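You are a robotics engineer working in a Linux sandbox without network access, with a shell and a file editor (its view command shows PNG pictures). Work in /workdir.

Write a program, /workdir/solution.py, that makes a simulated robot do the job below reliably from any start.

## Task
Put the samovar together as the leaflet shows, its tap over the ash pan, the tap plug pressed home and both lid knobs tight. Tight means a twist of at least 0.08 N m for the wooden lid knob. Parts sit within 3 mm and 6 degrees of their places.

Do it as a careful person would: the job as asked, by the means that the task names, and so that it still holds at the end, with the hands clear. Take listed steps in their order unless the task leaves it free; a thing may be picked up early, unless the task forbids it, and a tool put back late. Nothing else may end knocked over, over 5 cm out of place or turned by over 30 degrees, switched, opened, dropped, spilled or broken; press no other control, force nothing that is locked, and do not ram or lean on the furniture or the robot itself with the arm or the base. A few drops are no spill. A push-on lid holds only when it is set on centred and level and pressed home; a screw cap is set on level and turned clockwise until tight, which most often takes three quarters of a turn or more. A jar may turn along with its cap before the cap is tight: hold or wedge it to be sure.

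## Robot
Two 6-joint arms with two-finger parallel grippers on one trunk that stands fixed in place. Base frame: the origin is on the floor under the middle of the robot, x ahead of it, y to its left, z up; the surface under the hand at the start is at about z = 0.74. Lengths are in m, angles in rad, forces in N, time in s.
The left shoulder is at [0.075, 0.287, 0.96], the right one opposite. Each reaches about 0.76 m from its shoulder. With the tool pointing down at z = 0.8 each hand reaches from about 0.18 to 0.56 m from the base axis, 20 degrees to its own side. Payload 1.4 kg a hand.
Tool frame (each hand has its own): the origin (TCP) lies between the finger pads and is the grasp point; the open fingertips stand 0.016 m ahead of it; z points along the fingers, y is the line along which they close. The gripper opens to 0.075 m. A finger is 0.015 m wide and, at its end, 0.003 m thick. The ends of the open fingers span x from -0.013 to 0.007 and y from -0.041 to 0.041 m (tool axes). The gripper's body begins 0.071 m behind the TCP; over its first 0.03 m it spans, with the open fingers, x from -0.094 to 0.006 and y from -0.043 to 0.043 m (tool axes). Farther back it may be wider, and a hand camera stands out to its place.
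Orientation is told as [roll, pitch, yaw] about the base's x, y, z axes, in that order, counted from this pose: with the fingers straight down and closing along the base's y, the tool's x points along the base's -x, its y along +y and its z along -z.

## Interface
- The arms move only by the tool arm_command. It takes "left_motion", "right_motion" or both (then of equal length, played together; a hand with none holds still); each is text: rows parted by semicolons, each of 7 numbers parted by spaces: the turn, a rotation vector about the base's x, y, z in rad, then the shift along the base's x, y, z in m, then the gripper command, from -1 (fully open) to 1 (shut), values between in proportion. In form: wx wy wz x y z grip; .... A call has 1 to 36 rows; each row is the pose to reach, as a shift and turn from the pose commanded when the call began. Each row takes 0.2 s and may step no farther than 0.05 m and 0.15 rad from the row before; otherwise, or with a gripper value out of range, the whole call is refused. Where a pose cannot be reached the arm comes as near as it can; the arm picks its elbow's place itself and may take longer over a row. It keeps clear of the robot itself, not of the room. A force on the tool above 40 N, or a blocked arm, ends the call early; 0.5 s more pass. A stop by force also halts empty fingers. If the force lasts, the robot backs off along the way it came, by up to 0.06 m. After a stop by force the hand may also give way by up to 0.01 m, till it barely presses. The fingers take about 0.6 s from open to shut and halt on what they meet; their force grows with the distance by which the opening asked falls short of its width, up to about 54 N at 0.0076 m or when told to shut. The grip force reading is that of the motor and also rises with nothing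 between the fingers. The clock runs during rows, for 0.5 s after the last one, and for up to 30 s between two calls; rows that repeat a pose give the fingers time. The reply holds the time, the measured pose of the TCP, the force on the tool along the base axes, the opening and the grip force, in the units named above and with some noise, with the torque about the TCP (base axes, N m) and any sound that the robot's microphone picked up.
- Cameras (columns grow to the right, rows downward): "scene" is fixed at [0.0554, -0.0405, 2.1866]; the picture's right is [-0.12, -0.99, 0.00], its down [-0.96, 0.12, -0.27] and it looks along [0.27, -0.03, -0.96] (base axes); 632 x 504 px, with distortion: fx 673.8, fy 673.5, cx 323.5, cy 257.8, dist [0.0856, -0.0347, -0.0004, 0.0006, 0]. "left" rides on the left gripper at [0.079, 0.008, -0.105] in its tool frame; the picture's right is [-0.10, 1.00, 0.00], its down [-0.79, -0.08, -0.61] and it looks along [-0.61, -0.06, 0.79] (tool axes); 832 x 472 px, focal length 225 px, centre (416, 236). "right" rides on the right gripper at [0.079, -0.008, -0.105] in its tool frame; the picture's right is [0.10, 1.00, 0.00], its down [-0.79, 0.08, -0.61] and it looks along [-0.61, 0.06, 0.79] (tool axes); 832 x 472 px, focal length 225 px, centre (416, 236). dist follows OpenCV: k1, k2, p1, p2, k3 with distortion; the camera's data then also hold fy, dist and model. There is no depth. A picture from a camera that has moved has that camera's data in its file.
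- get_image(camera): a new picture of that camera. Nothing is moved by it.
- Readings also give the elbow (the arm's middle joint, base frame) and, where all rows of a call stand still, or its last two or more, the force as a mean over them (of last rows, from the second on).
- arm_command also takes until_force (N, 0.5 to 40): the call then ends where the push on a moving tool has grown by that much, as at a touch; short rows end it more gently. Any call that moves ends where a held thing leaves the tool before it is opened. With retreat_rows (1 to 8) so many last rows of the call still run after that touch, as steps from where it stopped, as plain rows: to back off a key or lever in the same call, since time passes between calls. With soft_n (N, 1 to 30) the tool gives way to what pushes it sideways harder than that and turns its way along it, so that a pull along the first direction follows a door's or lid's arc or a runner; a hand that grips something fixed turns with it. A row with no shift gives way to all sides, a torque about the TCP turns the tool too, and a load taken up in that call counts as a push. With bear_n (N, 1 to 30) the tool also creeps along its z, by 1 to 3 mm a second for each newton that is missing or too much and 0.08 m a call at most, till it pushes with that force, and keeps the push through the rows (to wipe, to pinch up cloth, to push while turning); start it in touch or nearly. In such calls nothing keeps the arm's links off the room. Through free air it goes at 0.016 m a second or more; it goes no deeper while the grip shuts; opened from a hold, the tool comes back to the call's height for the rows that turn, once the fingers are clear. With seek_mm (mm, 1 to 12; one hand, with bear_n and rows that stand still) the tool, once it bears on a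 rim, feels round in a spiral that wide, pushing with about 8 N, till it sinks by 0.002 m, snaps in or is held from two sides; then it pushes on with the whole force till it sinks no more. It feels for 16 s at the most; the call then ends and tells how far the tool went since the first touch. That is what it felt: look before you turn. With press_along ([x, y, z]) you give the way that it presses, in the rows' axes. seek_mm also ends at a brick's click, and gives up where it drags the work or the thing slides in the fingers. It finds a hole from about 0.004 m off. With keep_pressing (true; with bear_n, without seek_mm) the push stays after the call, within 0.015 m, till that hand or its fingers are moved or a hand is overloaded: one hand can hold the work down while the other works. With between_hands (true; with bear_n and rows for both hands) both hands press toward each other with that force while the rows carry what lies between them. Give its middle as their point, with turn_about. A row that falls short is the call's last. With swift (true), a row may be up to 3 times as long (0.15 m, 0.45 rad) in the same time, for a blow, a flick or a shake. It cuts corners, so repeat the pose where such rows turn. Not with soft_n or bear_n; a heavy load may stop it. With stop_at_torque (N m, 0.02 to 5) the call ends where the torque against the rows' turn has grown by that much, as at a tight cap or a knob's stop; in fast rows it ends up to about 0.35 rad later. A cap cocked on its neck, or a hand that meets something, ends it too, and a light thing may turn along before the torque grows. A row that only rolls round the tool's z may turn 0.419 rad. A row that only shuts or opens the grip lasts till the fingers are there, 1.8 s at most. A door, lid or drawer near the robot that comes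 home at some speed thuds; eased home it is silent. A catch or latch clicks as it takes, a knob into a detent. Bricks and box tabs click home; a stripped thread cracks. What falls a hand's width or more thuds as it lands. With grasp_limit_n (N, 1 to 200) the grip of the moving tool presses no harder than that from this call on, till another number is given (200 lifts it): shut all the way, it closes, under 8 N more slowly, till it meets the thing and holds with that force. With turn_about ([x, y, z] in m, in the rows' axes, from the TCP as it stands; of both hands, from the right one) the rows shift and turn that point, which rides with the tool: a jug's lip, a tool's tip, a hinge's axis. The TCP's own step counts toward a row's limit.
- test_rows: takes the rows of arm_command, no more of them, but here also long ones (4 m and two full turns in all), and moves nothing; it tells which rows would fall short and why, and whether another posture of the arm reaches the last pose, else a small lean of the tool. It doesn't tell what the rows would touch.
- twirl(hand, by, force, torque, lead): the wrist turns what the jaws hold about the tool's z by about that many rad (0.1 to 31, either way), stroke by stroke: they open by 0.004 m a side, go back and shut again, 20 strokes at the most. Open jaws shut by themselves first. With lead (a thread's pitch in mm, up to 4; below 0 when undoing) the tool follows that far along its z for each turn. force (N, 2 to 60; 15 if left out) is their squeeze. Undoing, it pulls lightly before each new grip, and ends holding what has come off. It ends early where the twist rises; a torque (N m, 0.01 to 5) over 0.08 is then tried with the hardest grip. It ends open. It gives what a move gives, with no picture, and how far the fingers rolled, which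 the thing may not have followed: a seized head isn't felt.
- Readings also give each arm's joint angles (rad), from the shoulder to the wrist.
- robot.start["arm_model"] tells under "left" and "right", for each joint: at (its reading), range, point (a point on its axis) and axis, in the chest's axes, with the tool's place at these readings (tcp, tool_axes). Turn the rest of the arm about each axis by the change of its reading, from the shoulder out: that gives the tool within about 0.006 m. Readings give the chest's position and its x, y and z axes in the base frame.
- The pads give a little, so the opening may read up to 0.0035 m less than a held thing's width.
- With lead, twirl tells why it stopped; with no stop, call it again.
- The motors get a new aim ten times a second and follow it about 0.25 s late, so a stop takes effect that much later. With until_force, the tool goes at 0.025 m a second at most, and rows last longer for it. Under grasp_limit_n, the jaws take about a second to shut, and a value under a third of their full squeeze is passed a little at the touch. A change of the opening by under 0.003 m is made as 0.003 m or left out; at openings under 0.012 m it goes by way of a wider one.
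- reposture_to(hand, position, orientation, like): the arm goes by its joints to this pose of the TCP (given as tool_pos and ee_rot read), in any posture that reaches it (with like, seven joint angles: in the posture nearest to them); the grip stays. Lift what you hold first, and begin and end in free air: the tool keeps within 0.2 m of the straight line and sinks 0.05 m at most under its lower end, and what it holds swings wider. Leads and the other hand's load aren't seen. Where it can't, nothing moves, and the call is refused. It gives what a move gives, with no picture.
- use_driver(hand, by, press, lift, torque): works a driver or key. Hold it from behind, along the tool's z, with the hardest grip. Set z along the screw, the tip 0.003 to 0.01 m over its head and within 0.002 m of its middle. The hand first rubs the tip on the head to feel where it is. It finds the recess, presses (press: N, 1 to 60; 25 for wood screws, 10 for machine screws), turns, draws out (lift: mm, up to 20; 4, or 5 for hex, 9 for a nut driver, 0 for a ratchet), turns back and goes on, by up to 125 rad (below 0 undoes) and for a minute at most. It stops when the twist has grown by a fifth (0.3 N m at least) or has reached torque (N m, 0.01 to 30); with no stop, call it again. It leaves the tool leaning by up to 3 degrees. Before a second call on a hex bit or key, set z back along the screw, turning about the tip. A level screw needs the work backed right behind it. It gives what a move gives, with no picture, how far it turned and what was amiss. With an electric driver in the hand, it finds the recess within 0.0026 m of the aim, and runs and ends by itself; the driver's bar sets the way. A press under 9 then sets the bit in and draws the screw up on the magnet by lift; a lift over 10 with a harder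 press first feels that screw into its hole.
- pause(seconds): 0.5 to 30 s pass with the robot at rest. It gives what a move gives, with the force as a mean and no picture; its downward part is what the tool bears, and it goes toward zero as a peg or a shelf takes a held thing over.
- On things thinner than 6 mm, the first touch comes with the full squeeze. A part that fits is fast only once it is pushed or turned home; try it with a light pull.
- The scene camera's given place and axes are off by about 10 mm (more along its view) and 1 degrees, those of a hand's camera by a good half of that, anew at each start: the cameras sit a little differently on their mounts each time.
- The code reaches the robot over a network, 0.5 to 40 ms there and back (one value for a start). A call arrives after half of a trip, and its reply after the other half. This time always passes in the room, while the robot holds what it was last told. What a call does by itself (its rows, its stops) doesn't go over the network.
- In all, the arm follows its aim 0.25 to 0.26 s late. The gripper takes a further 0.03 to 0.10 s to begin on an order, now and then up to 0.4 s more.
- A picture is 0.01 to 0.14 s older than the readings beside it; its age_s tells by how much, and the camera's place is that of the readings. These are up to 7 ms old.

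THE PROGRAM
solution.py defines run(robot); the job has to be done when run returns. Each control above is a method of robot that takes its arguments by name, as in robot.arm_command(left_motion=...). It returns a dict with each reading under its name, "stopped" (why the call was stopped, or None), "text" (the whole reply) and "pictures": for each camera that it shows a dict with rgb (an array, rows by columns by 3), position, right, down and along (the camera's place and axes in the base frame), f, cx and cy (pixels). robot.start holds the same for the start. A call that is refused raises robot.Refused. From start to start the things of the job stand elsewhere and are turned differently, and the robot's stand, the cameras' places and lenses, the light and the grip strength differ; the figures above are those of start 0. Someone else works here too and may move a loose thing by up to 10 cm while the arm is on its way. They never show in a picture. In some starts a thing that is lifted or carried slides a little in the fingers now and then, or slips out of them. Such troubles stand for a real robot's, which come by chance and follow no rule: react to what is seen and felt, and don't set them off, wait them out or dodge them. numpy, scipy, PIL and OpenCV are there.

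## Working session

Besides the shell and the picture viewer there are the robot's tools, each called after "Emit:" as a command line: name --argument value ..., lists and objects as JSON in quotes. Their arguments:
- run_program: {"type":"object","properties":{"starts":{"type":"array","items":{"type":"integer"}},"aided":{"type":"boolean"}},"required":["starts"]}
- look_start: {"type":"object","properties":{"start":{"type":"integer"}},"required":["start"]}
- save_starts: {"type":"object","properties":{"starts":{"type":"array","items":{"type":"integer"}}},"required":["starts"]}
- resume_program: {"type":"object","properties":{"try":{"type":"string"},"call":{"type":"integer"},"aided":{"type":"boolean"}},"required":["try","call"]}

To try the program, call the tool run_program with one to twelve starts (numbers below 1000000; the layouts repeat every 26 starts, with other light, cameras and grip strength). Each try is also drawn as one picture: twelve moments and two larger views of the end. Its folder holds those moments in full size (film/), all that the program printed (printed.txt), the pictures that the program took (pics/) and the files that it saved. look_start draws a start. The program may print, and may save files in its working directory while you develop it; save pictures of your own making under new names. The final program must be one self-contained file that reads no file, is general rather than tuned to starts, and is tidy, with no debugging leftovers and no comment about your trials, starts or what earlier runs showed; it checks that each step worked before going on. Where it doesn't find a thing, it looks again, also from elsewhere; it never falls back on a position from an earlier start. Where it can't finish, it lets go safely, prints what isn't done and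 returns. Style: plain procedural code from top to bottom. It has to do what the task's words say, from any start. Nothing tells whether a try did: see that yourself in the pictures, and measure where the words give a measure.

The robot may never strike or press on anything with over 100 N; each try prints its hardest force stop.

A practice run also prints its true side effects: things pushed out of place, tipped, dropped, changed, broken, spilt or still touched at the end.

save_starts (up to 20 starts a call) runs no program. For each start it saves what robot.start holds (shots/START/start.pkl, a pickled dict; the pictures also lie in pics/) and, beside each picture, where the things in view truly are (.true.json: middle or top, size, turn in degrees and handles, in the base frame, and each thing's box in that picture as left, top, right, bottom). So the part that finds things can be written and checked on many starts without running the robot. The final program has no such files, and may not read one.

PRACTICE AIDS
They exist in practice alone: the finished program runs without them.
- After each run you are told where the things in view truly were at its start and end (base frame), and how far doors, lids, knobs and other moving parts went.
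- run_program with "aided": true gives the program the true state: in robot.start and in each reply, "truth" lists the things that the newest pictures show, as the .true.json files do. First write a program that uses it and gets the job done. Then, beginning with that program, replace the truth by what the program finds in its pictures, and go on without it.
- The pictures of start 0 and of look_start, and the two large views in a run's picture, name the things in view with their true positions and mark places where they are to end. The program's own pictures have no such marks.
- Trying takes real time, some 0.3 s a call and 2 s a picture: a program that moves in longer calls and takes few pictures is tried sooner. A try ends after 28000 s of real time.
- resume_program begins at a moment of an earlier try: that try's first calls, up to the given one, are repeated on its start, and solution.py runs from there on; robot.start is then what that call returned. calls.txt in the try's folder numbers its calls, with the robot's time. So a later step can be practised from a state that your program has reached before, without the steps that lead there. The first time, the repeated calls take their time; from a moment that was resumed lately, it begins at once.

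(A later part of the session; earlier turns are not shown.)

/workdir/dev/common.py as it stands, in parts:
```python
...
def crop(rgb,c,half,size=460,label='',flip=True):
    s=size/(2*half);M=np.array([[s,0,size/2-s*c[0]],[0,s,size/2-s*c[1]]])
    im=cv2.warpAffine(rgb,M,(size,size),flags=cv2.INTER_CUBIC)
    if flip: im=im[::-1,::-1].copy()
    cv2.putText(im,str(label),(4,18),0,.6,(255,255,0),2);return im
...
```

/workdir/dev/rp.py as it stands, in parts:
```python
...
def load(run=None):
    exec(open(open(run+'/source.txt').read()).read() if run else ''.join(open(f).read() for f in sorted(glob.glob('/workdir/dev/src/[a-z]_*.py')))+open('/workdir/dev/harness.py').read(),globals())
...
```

View /tmp/tap047.png

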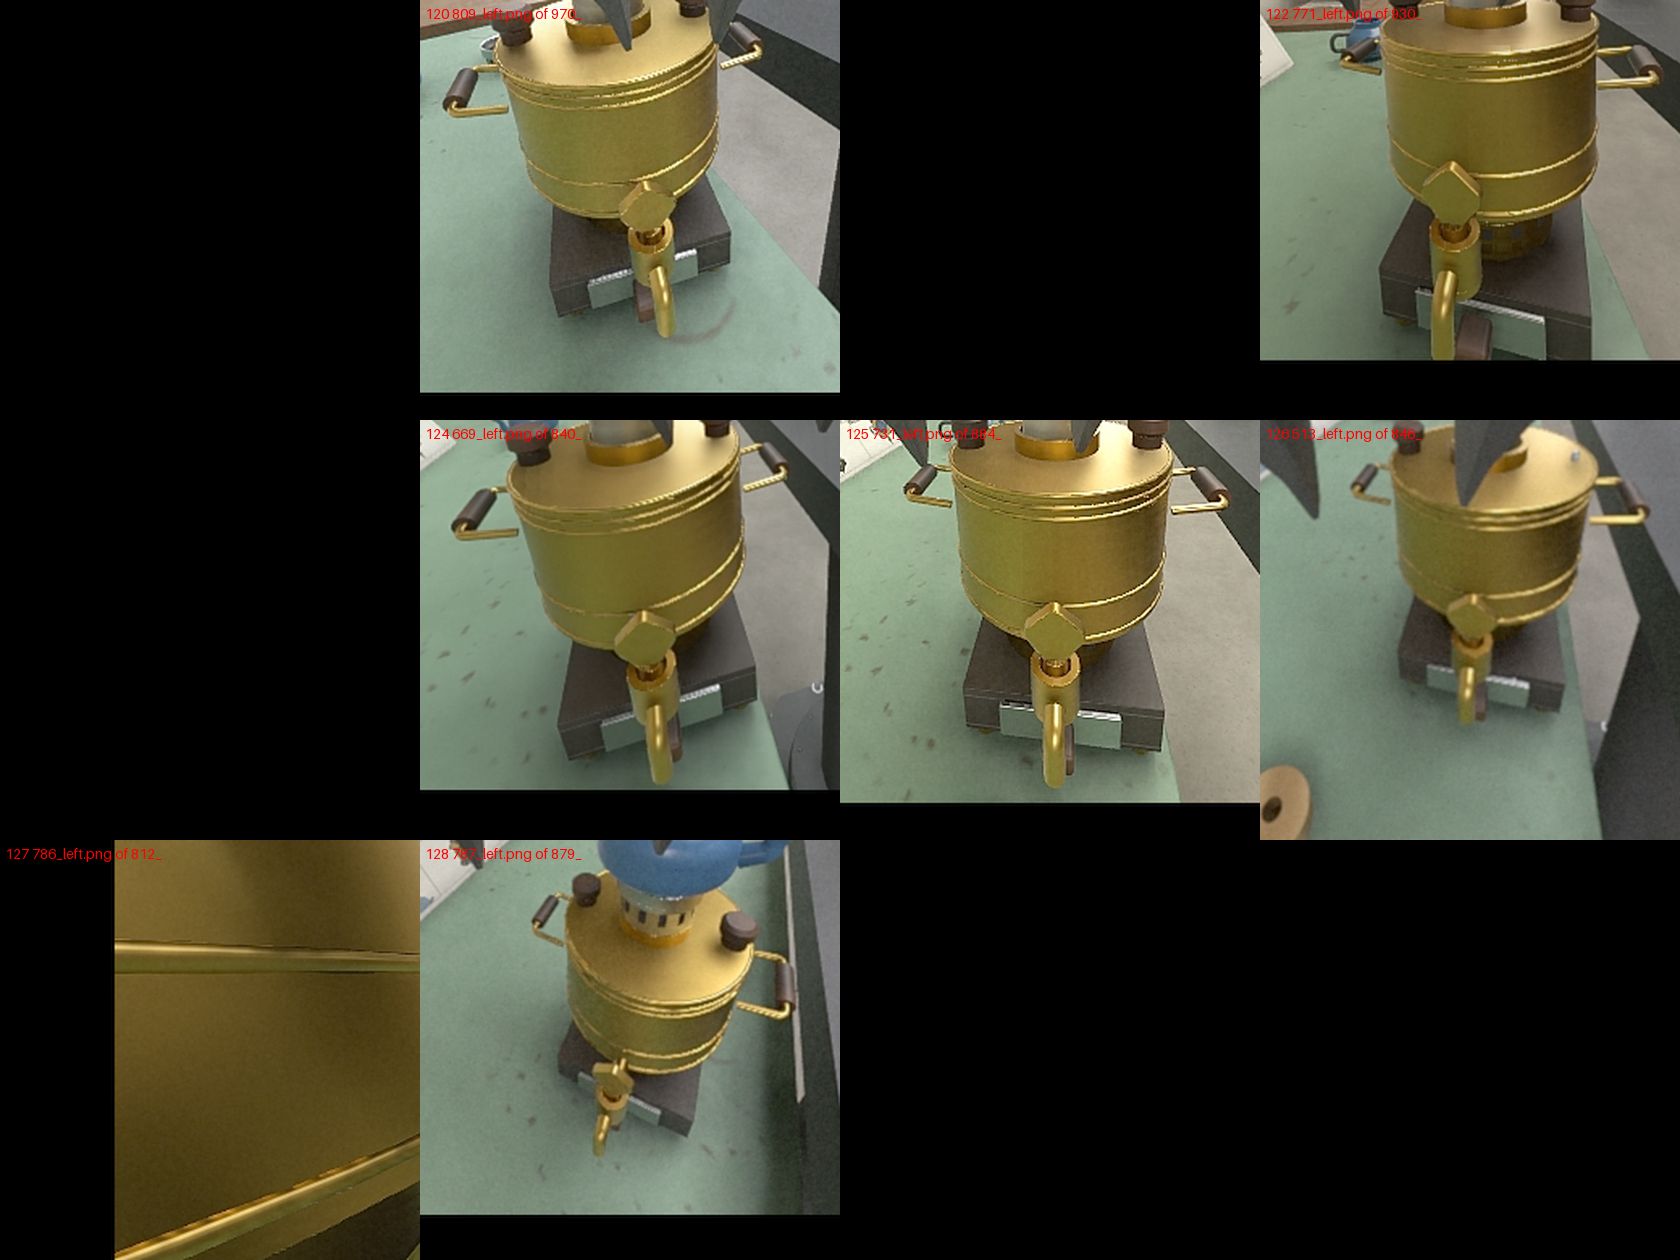

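View /tmp/last047.png

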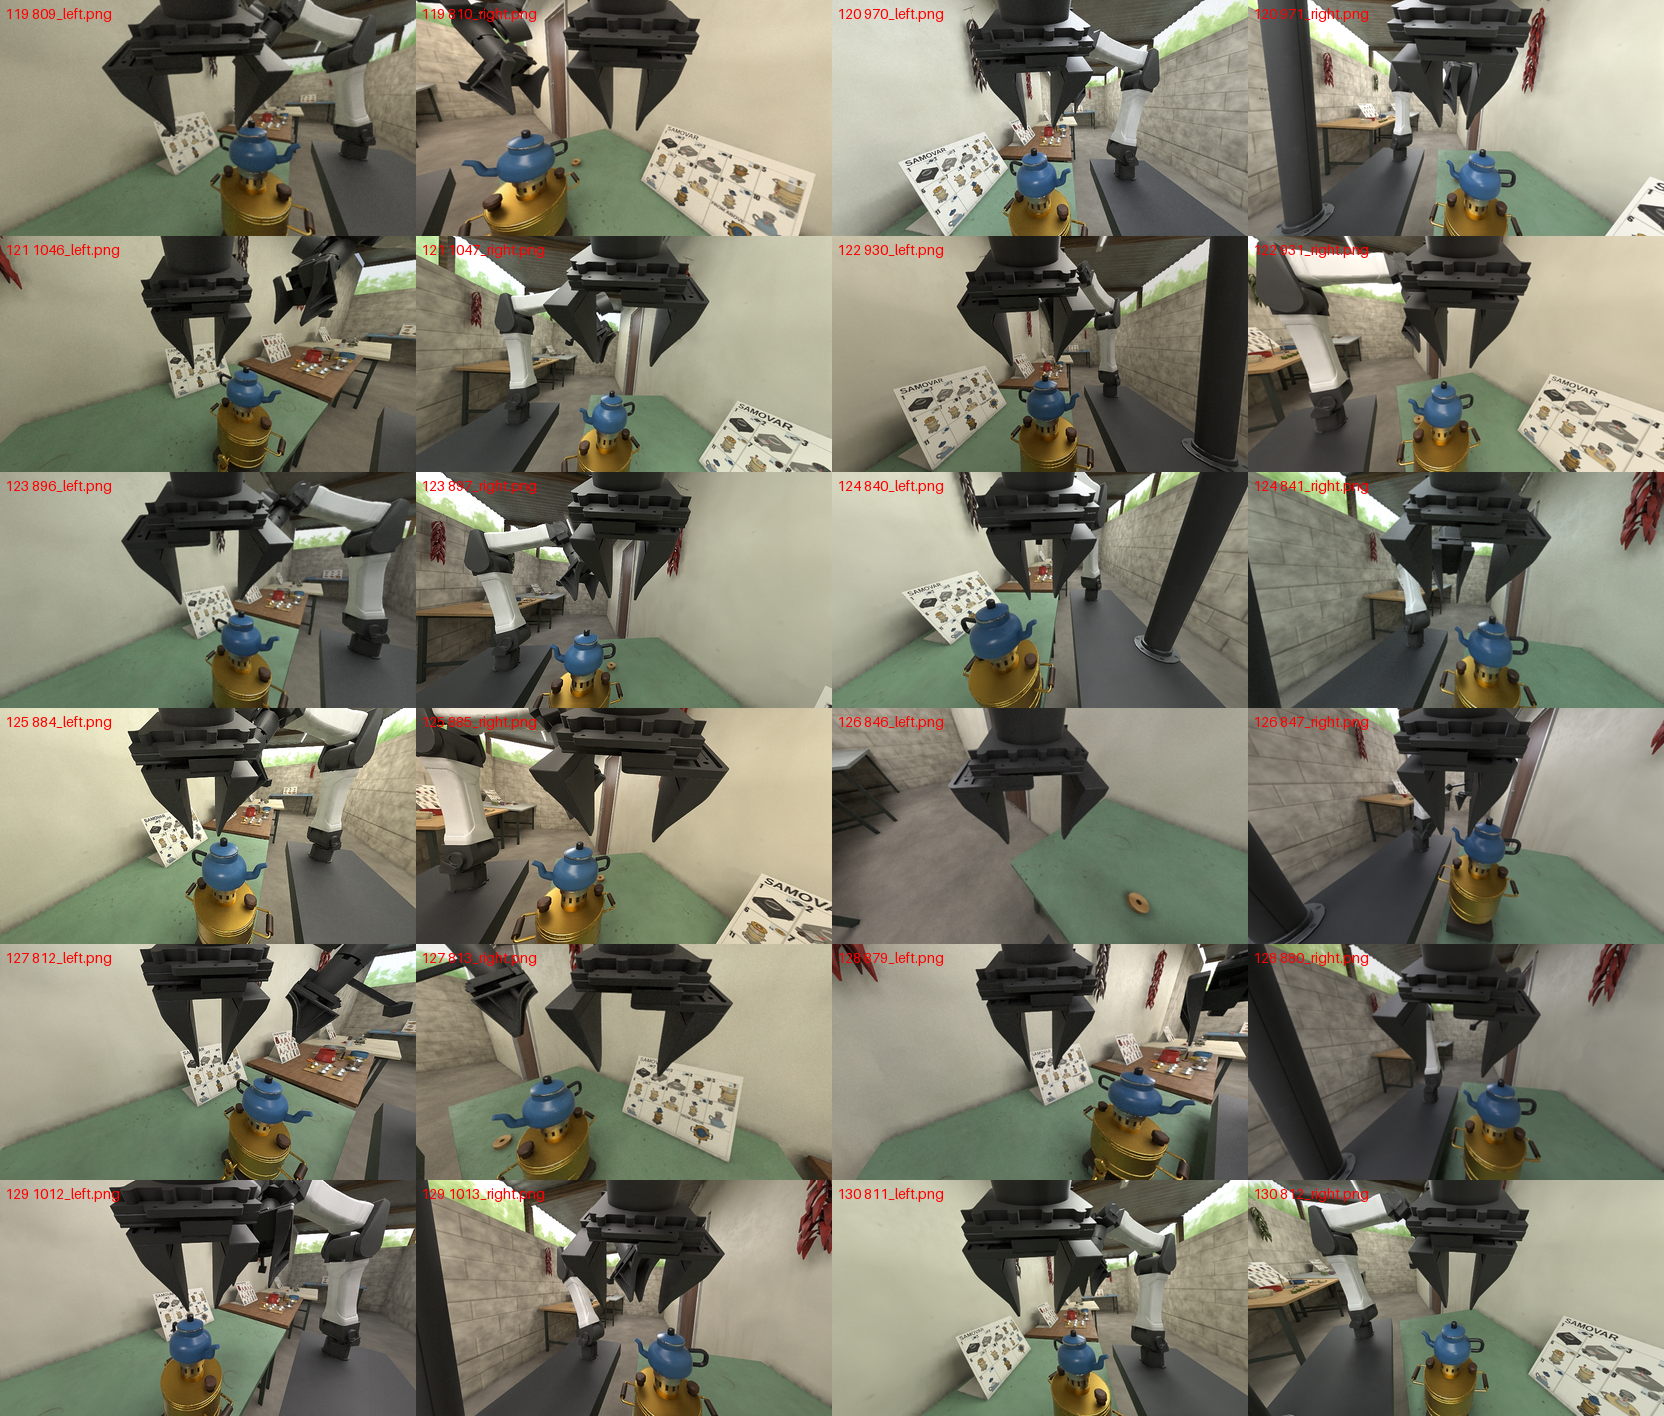

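View /tmp/p118.png

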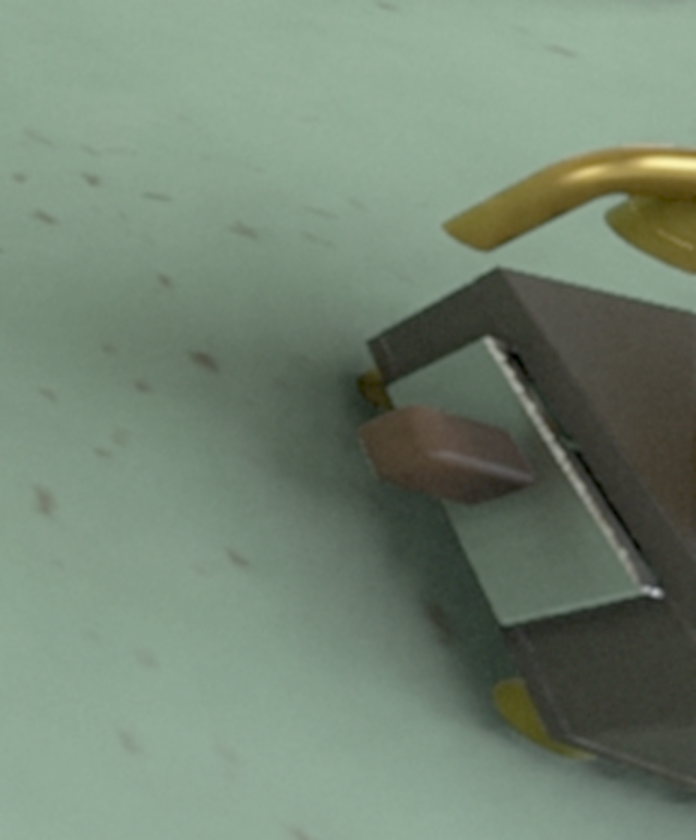

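```bash
cd /workdir; python - <<'E'
import glob,json
import numpy as np
from PIL import Image, ImageDraw
ends={119:(0.319,0.123,-178),123:(0.325,0.097,180),129:(0.328,0.15,-179),130:(0.307,-0.052,150)}
W=Image.new('RGB',(400*4,330*4))
for i,(s,(x,y,a)) in enumerate(ends.items()):
    a=np.radians(a); d=np.array([np.sin(a),-np.cos(a),0]); p=np.array([x,y,0.80])+0.08*d
    fs=sorted(glob.glob('runs/047_start%d/pics/*_[lr]*.png'%s),key=lambda f:int(f.split('/')[-1].split('_')[0]))
    good=[]
    for f in fs:
        try: c=json.load(open(f[:-4]+'.json'))
        except Exception: continue
        v=p-c['position']; z=v@c['along']
        if z<0.05 or -v@d<0.0: continue
        u,w=c['cx']+c['f']*(v@c['right'])/z,c['cy']+c['f']*(v@c['down'])/z
        if 40<u<792 and 30<w<440 and np.linalg.norm(v)<0.36: good.append((f,831-u,471-w))
    good=good[-16:]
    for j,k in enumerate(np.linspace(0,len(good)-1,4).astype(int)):
        f,u,w=good[k]
        im=Image.open(f).convert('RGB').rotate(180).crop((int(u-100),int(w-100),int(u+100),int(w+65))).resize((400,330),Image.LANCZOS).point(lambda v:255*(v/255)**0.7)
        ImageDraw.Draw(im).text((5,5),'%d %s of %s'%(s,f.split('/')[-1],fs[-1].split('/')[-1][:4]),fill='red',font_size=14); W.paste(im,(400*j,330*i))
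W.save('/tmp/a.png')
E
for s in 121 123 128 129; do echo == $s; grep -vE "arm_command$|get_image$" runs/047_start$s/calls.txt | grep -vE "twirl$|test_rows$|pause$" | cut -c1-200 | head; done
```

```text
== 121
== 123
== 128
== 129
```

View /tmp/a.png

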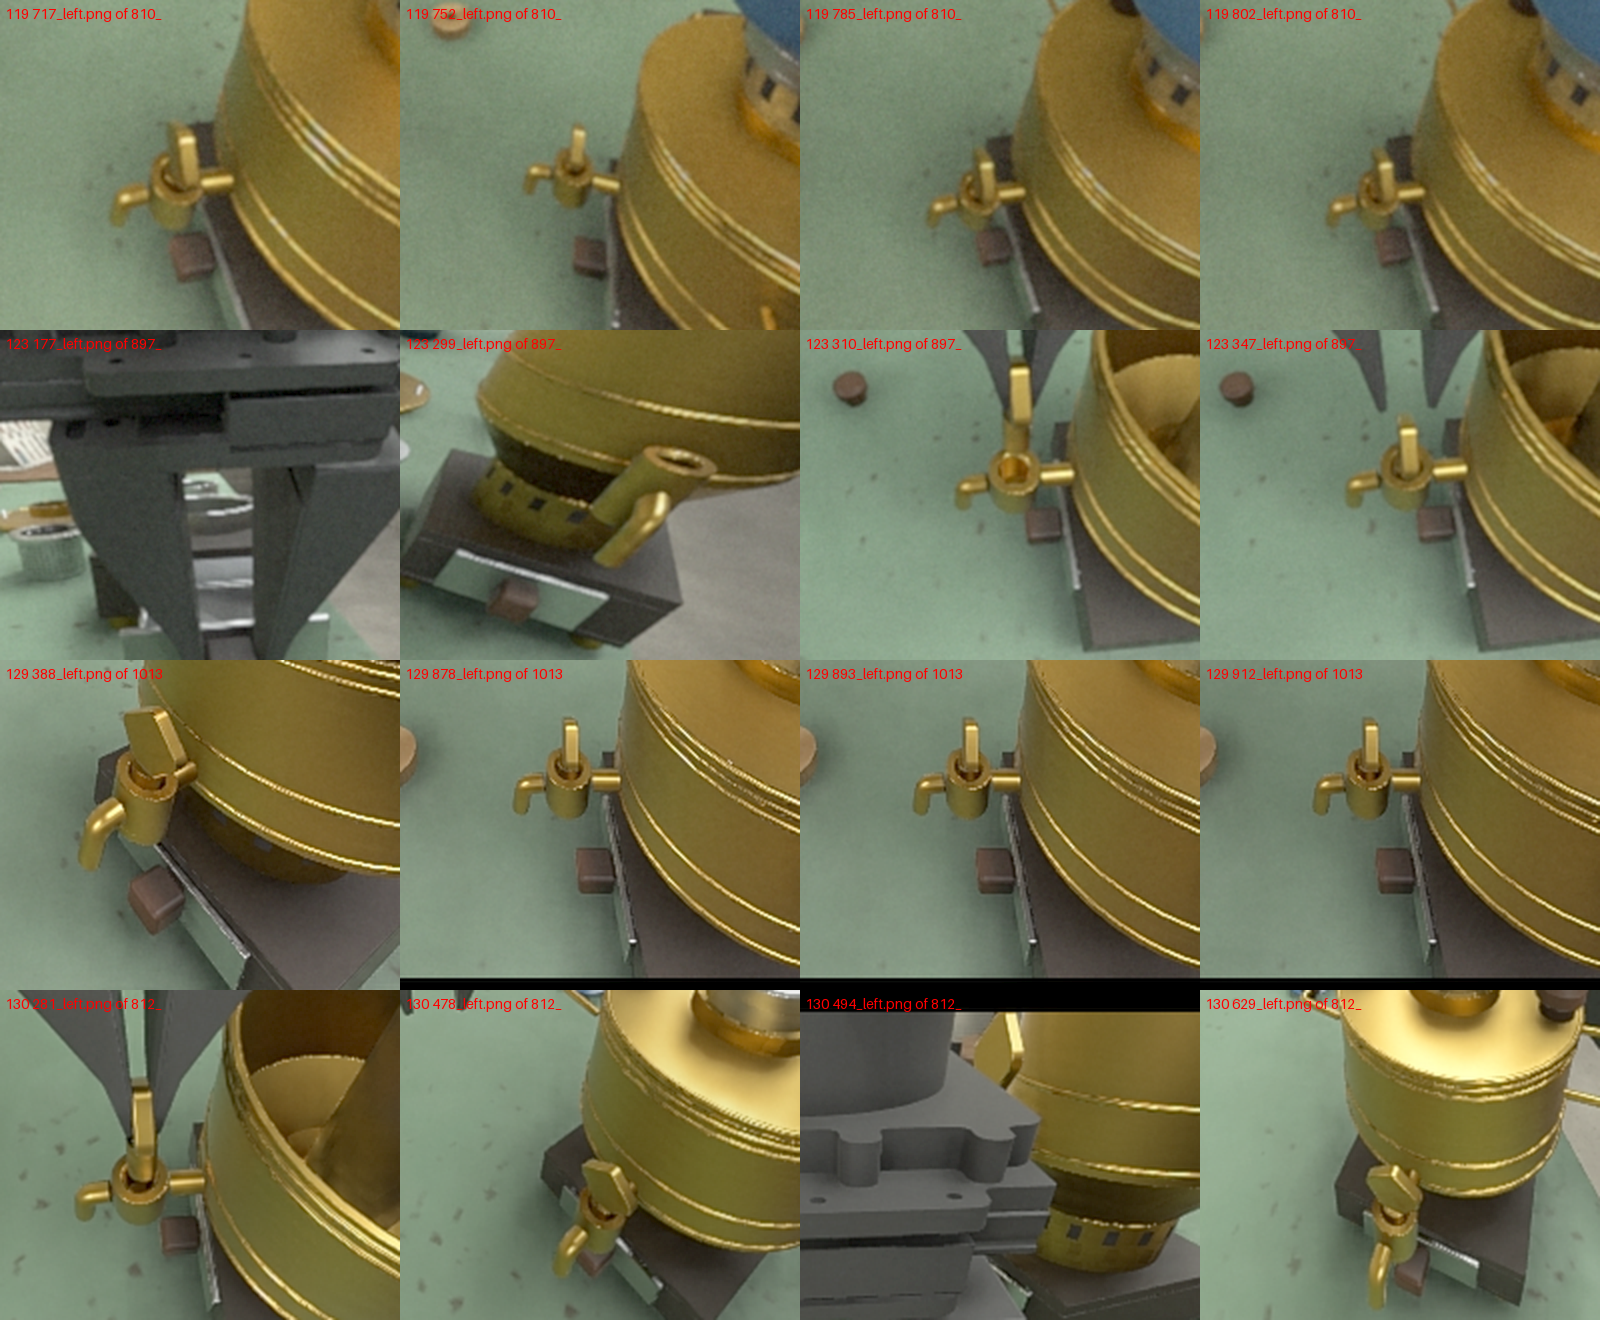

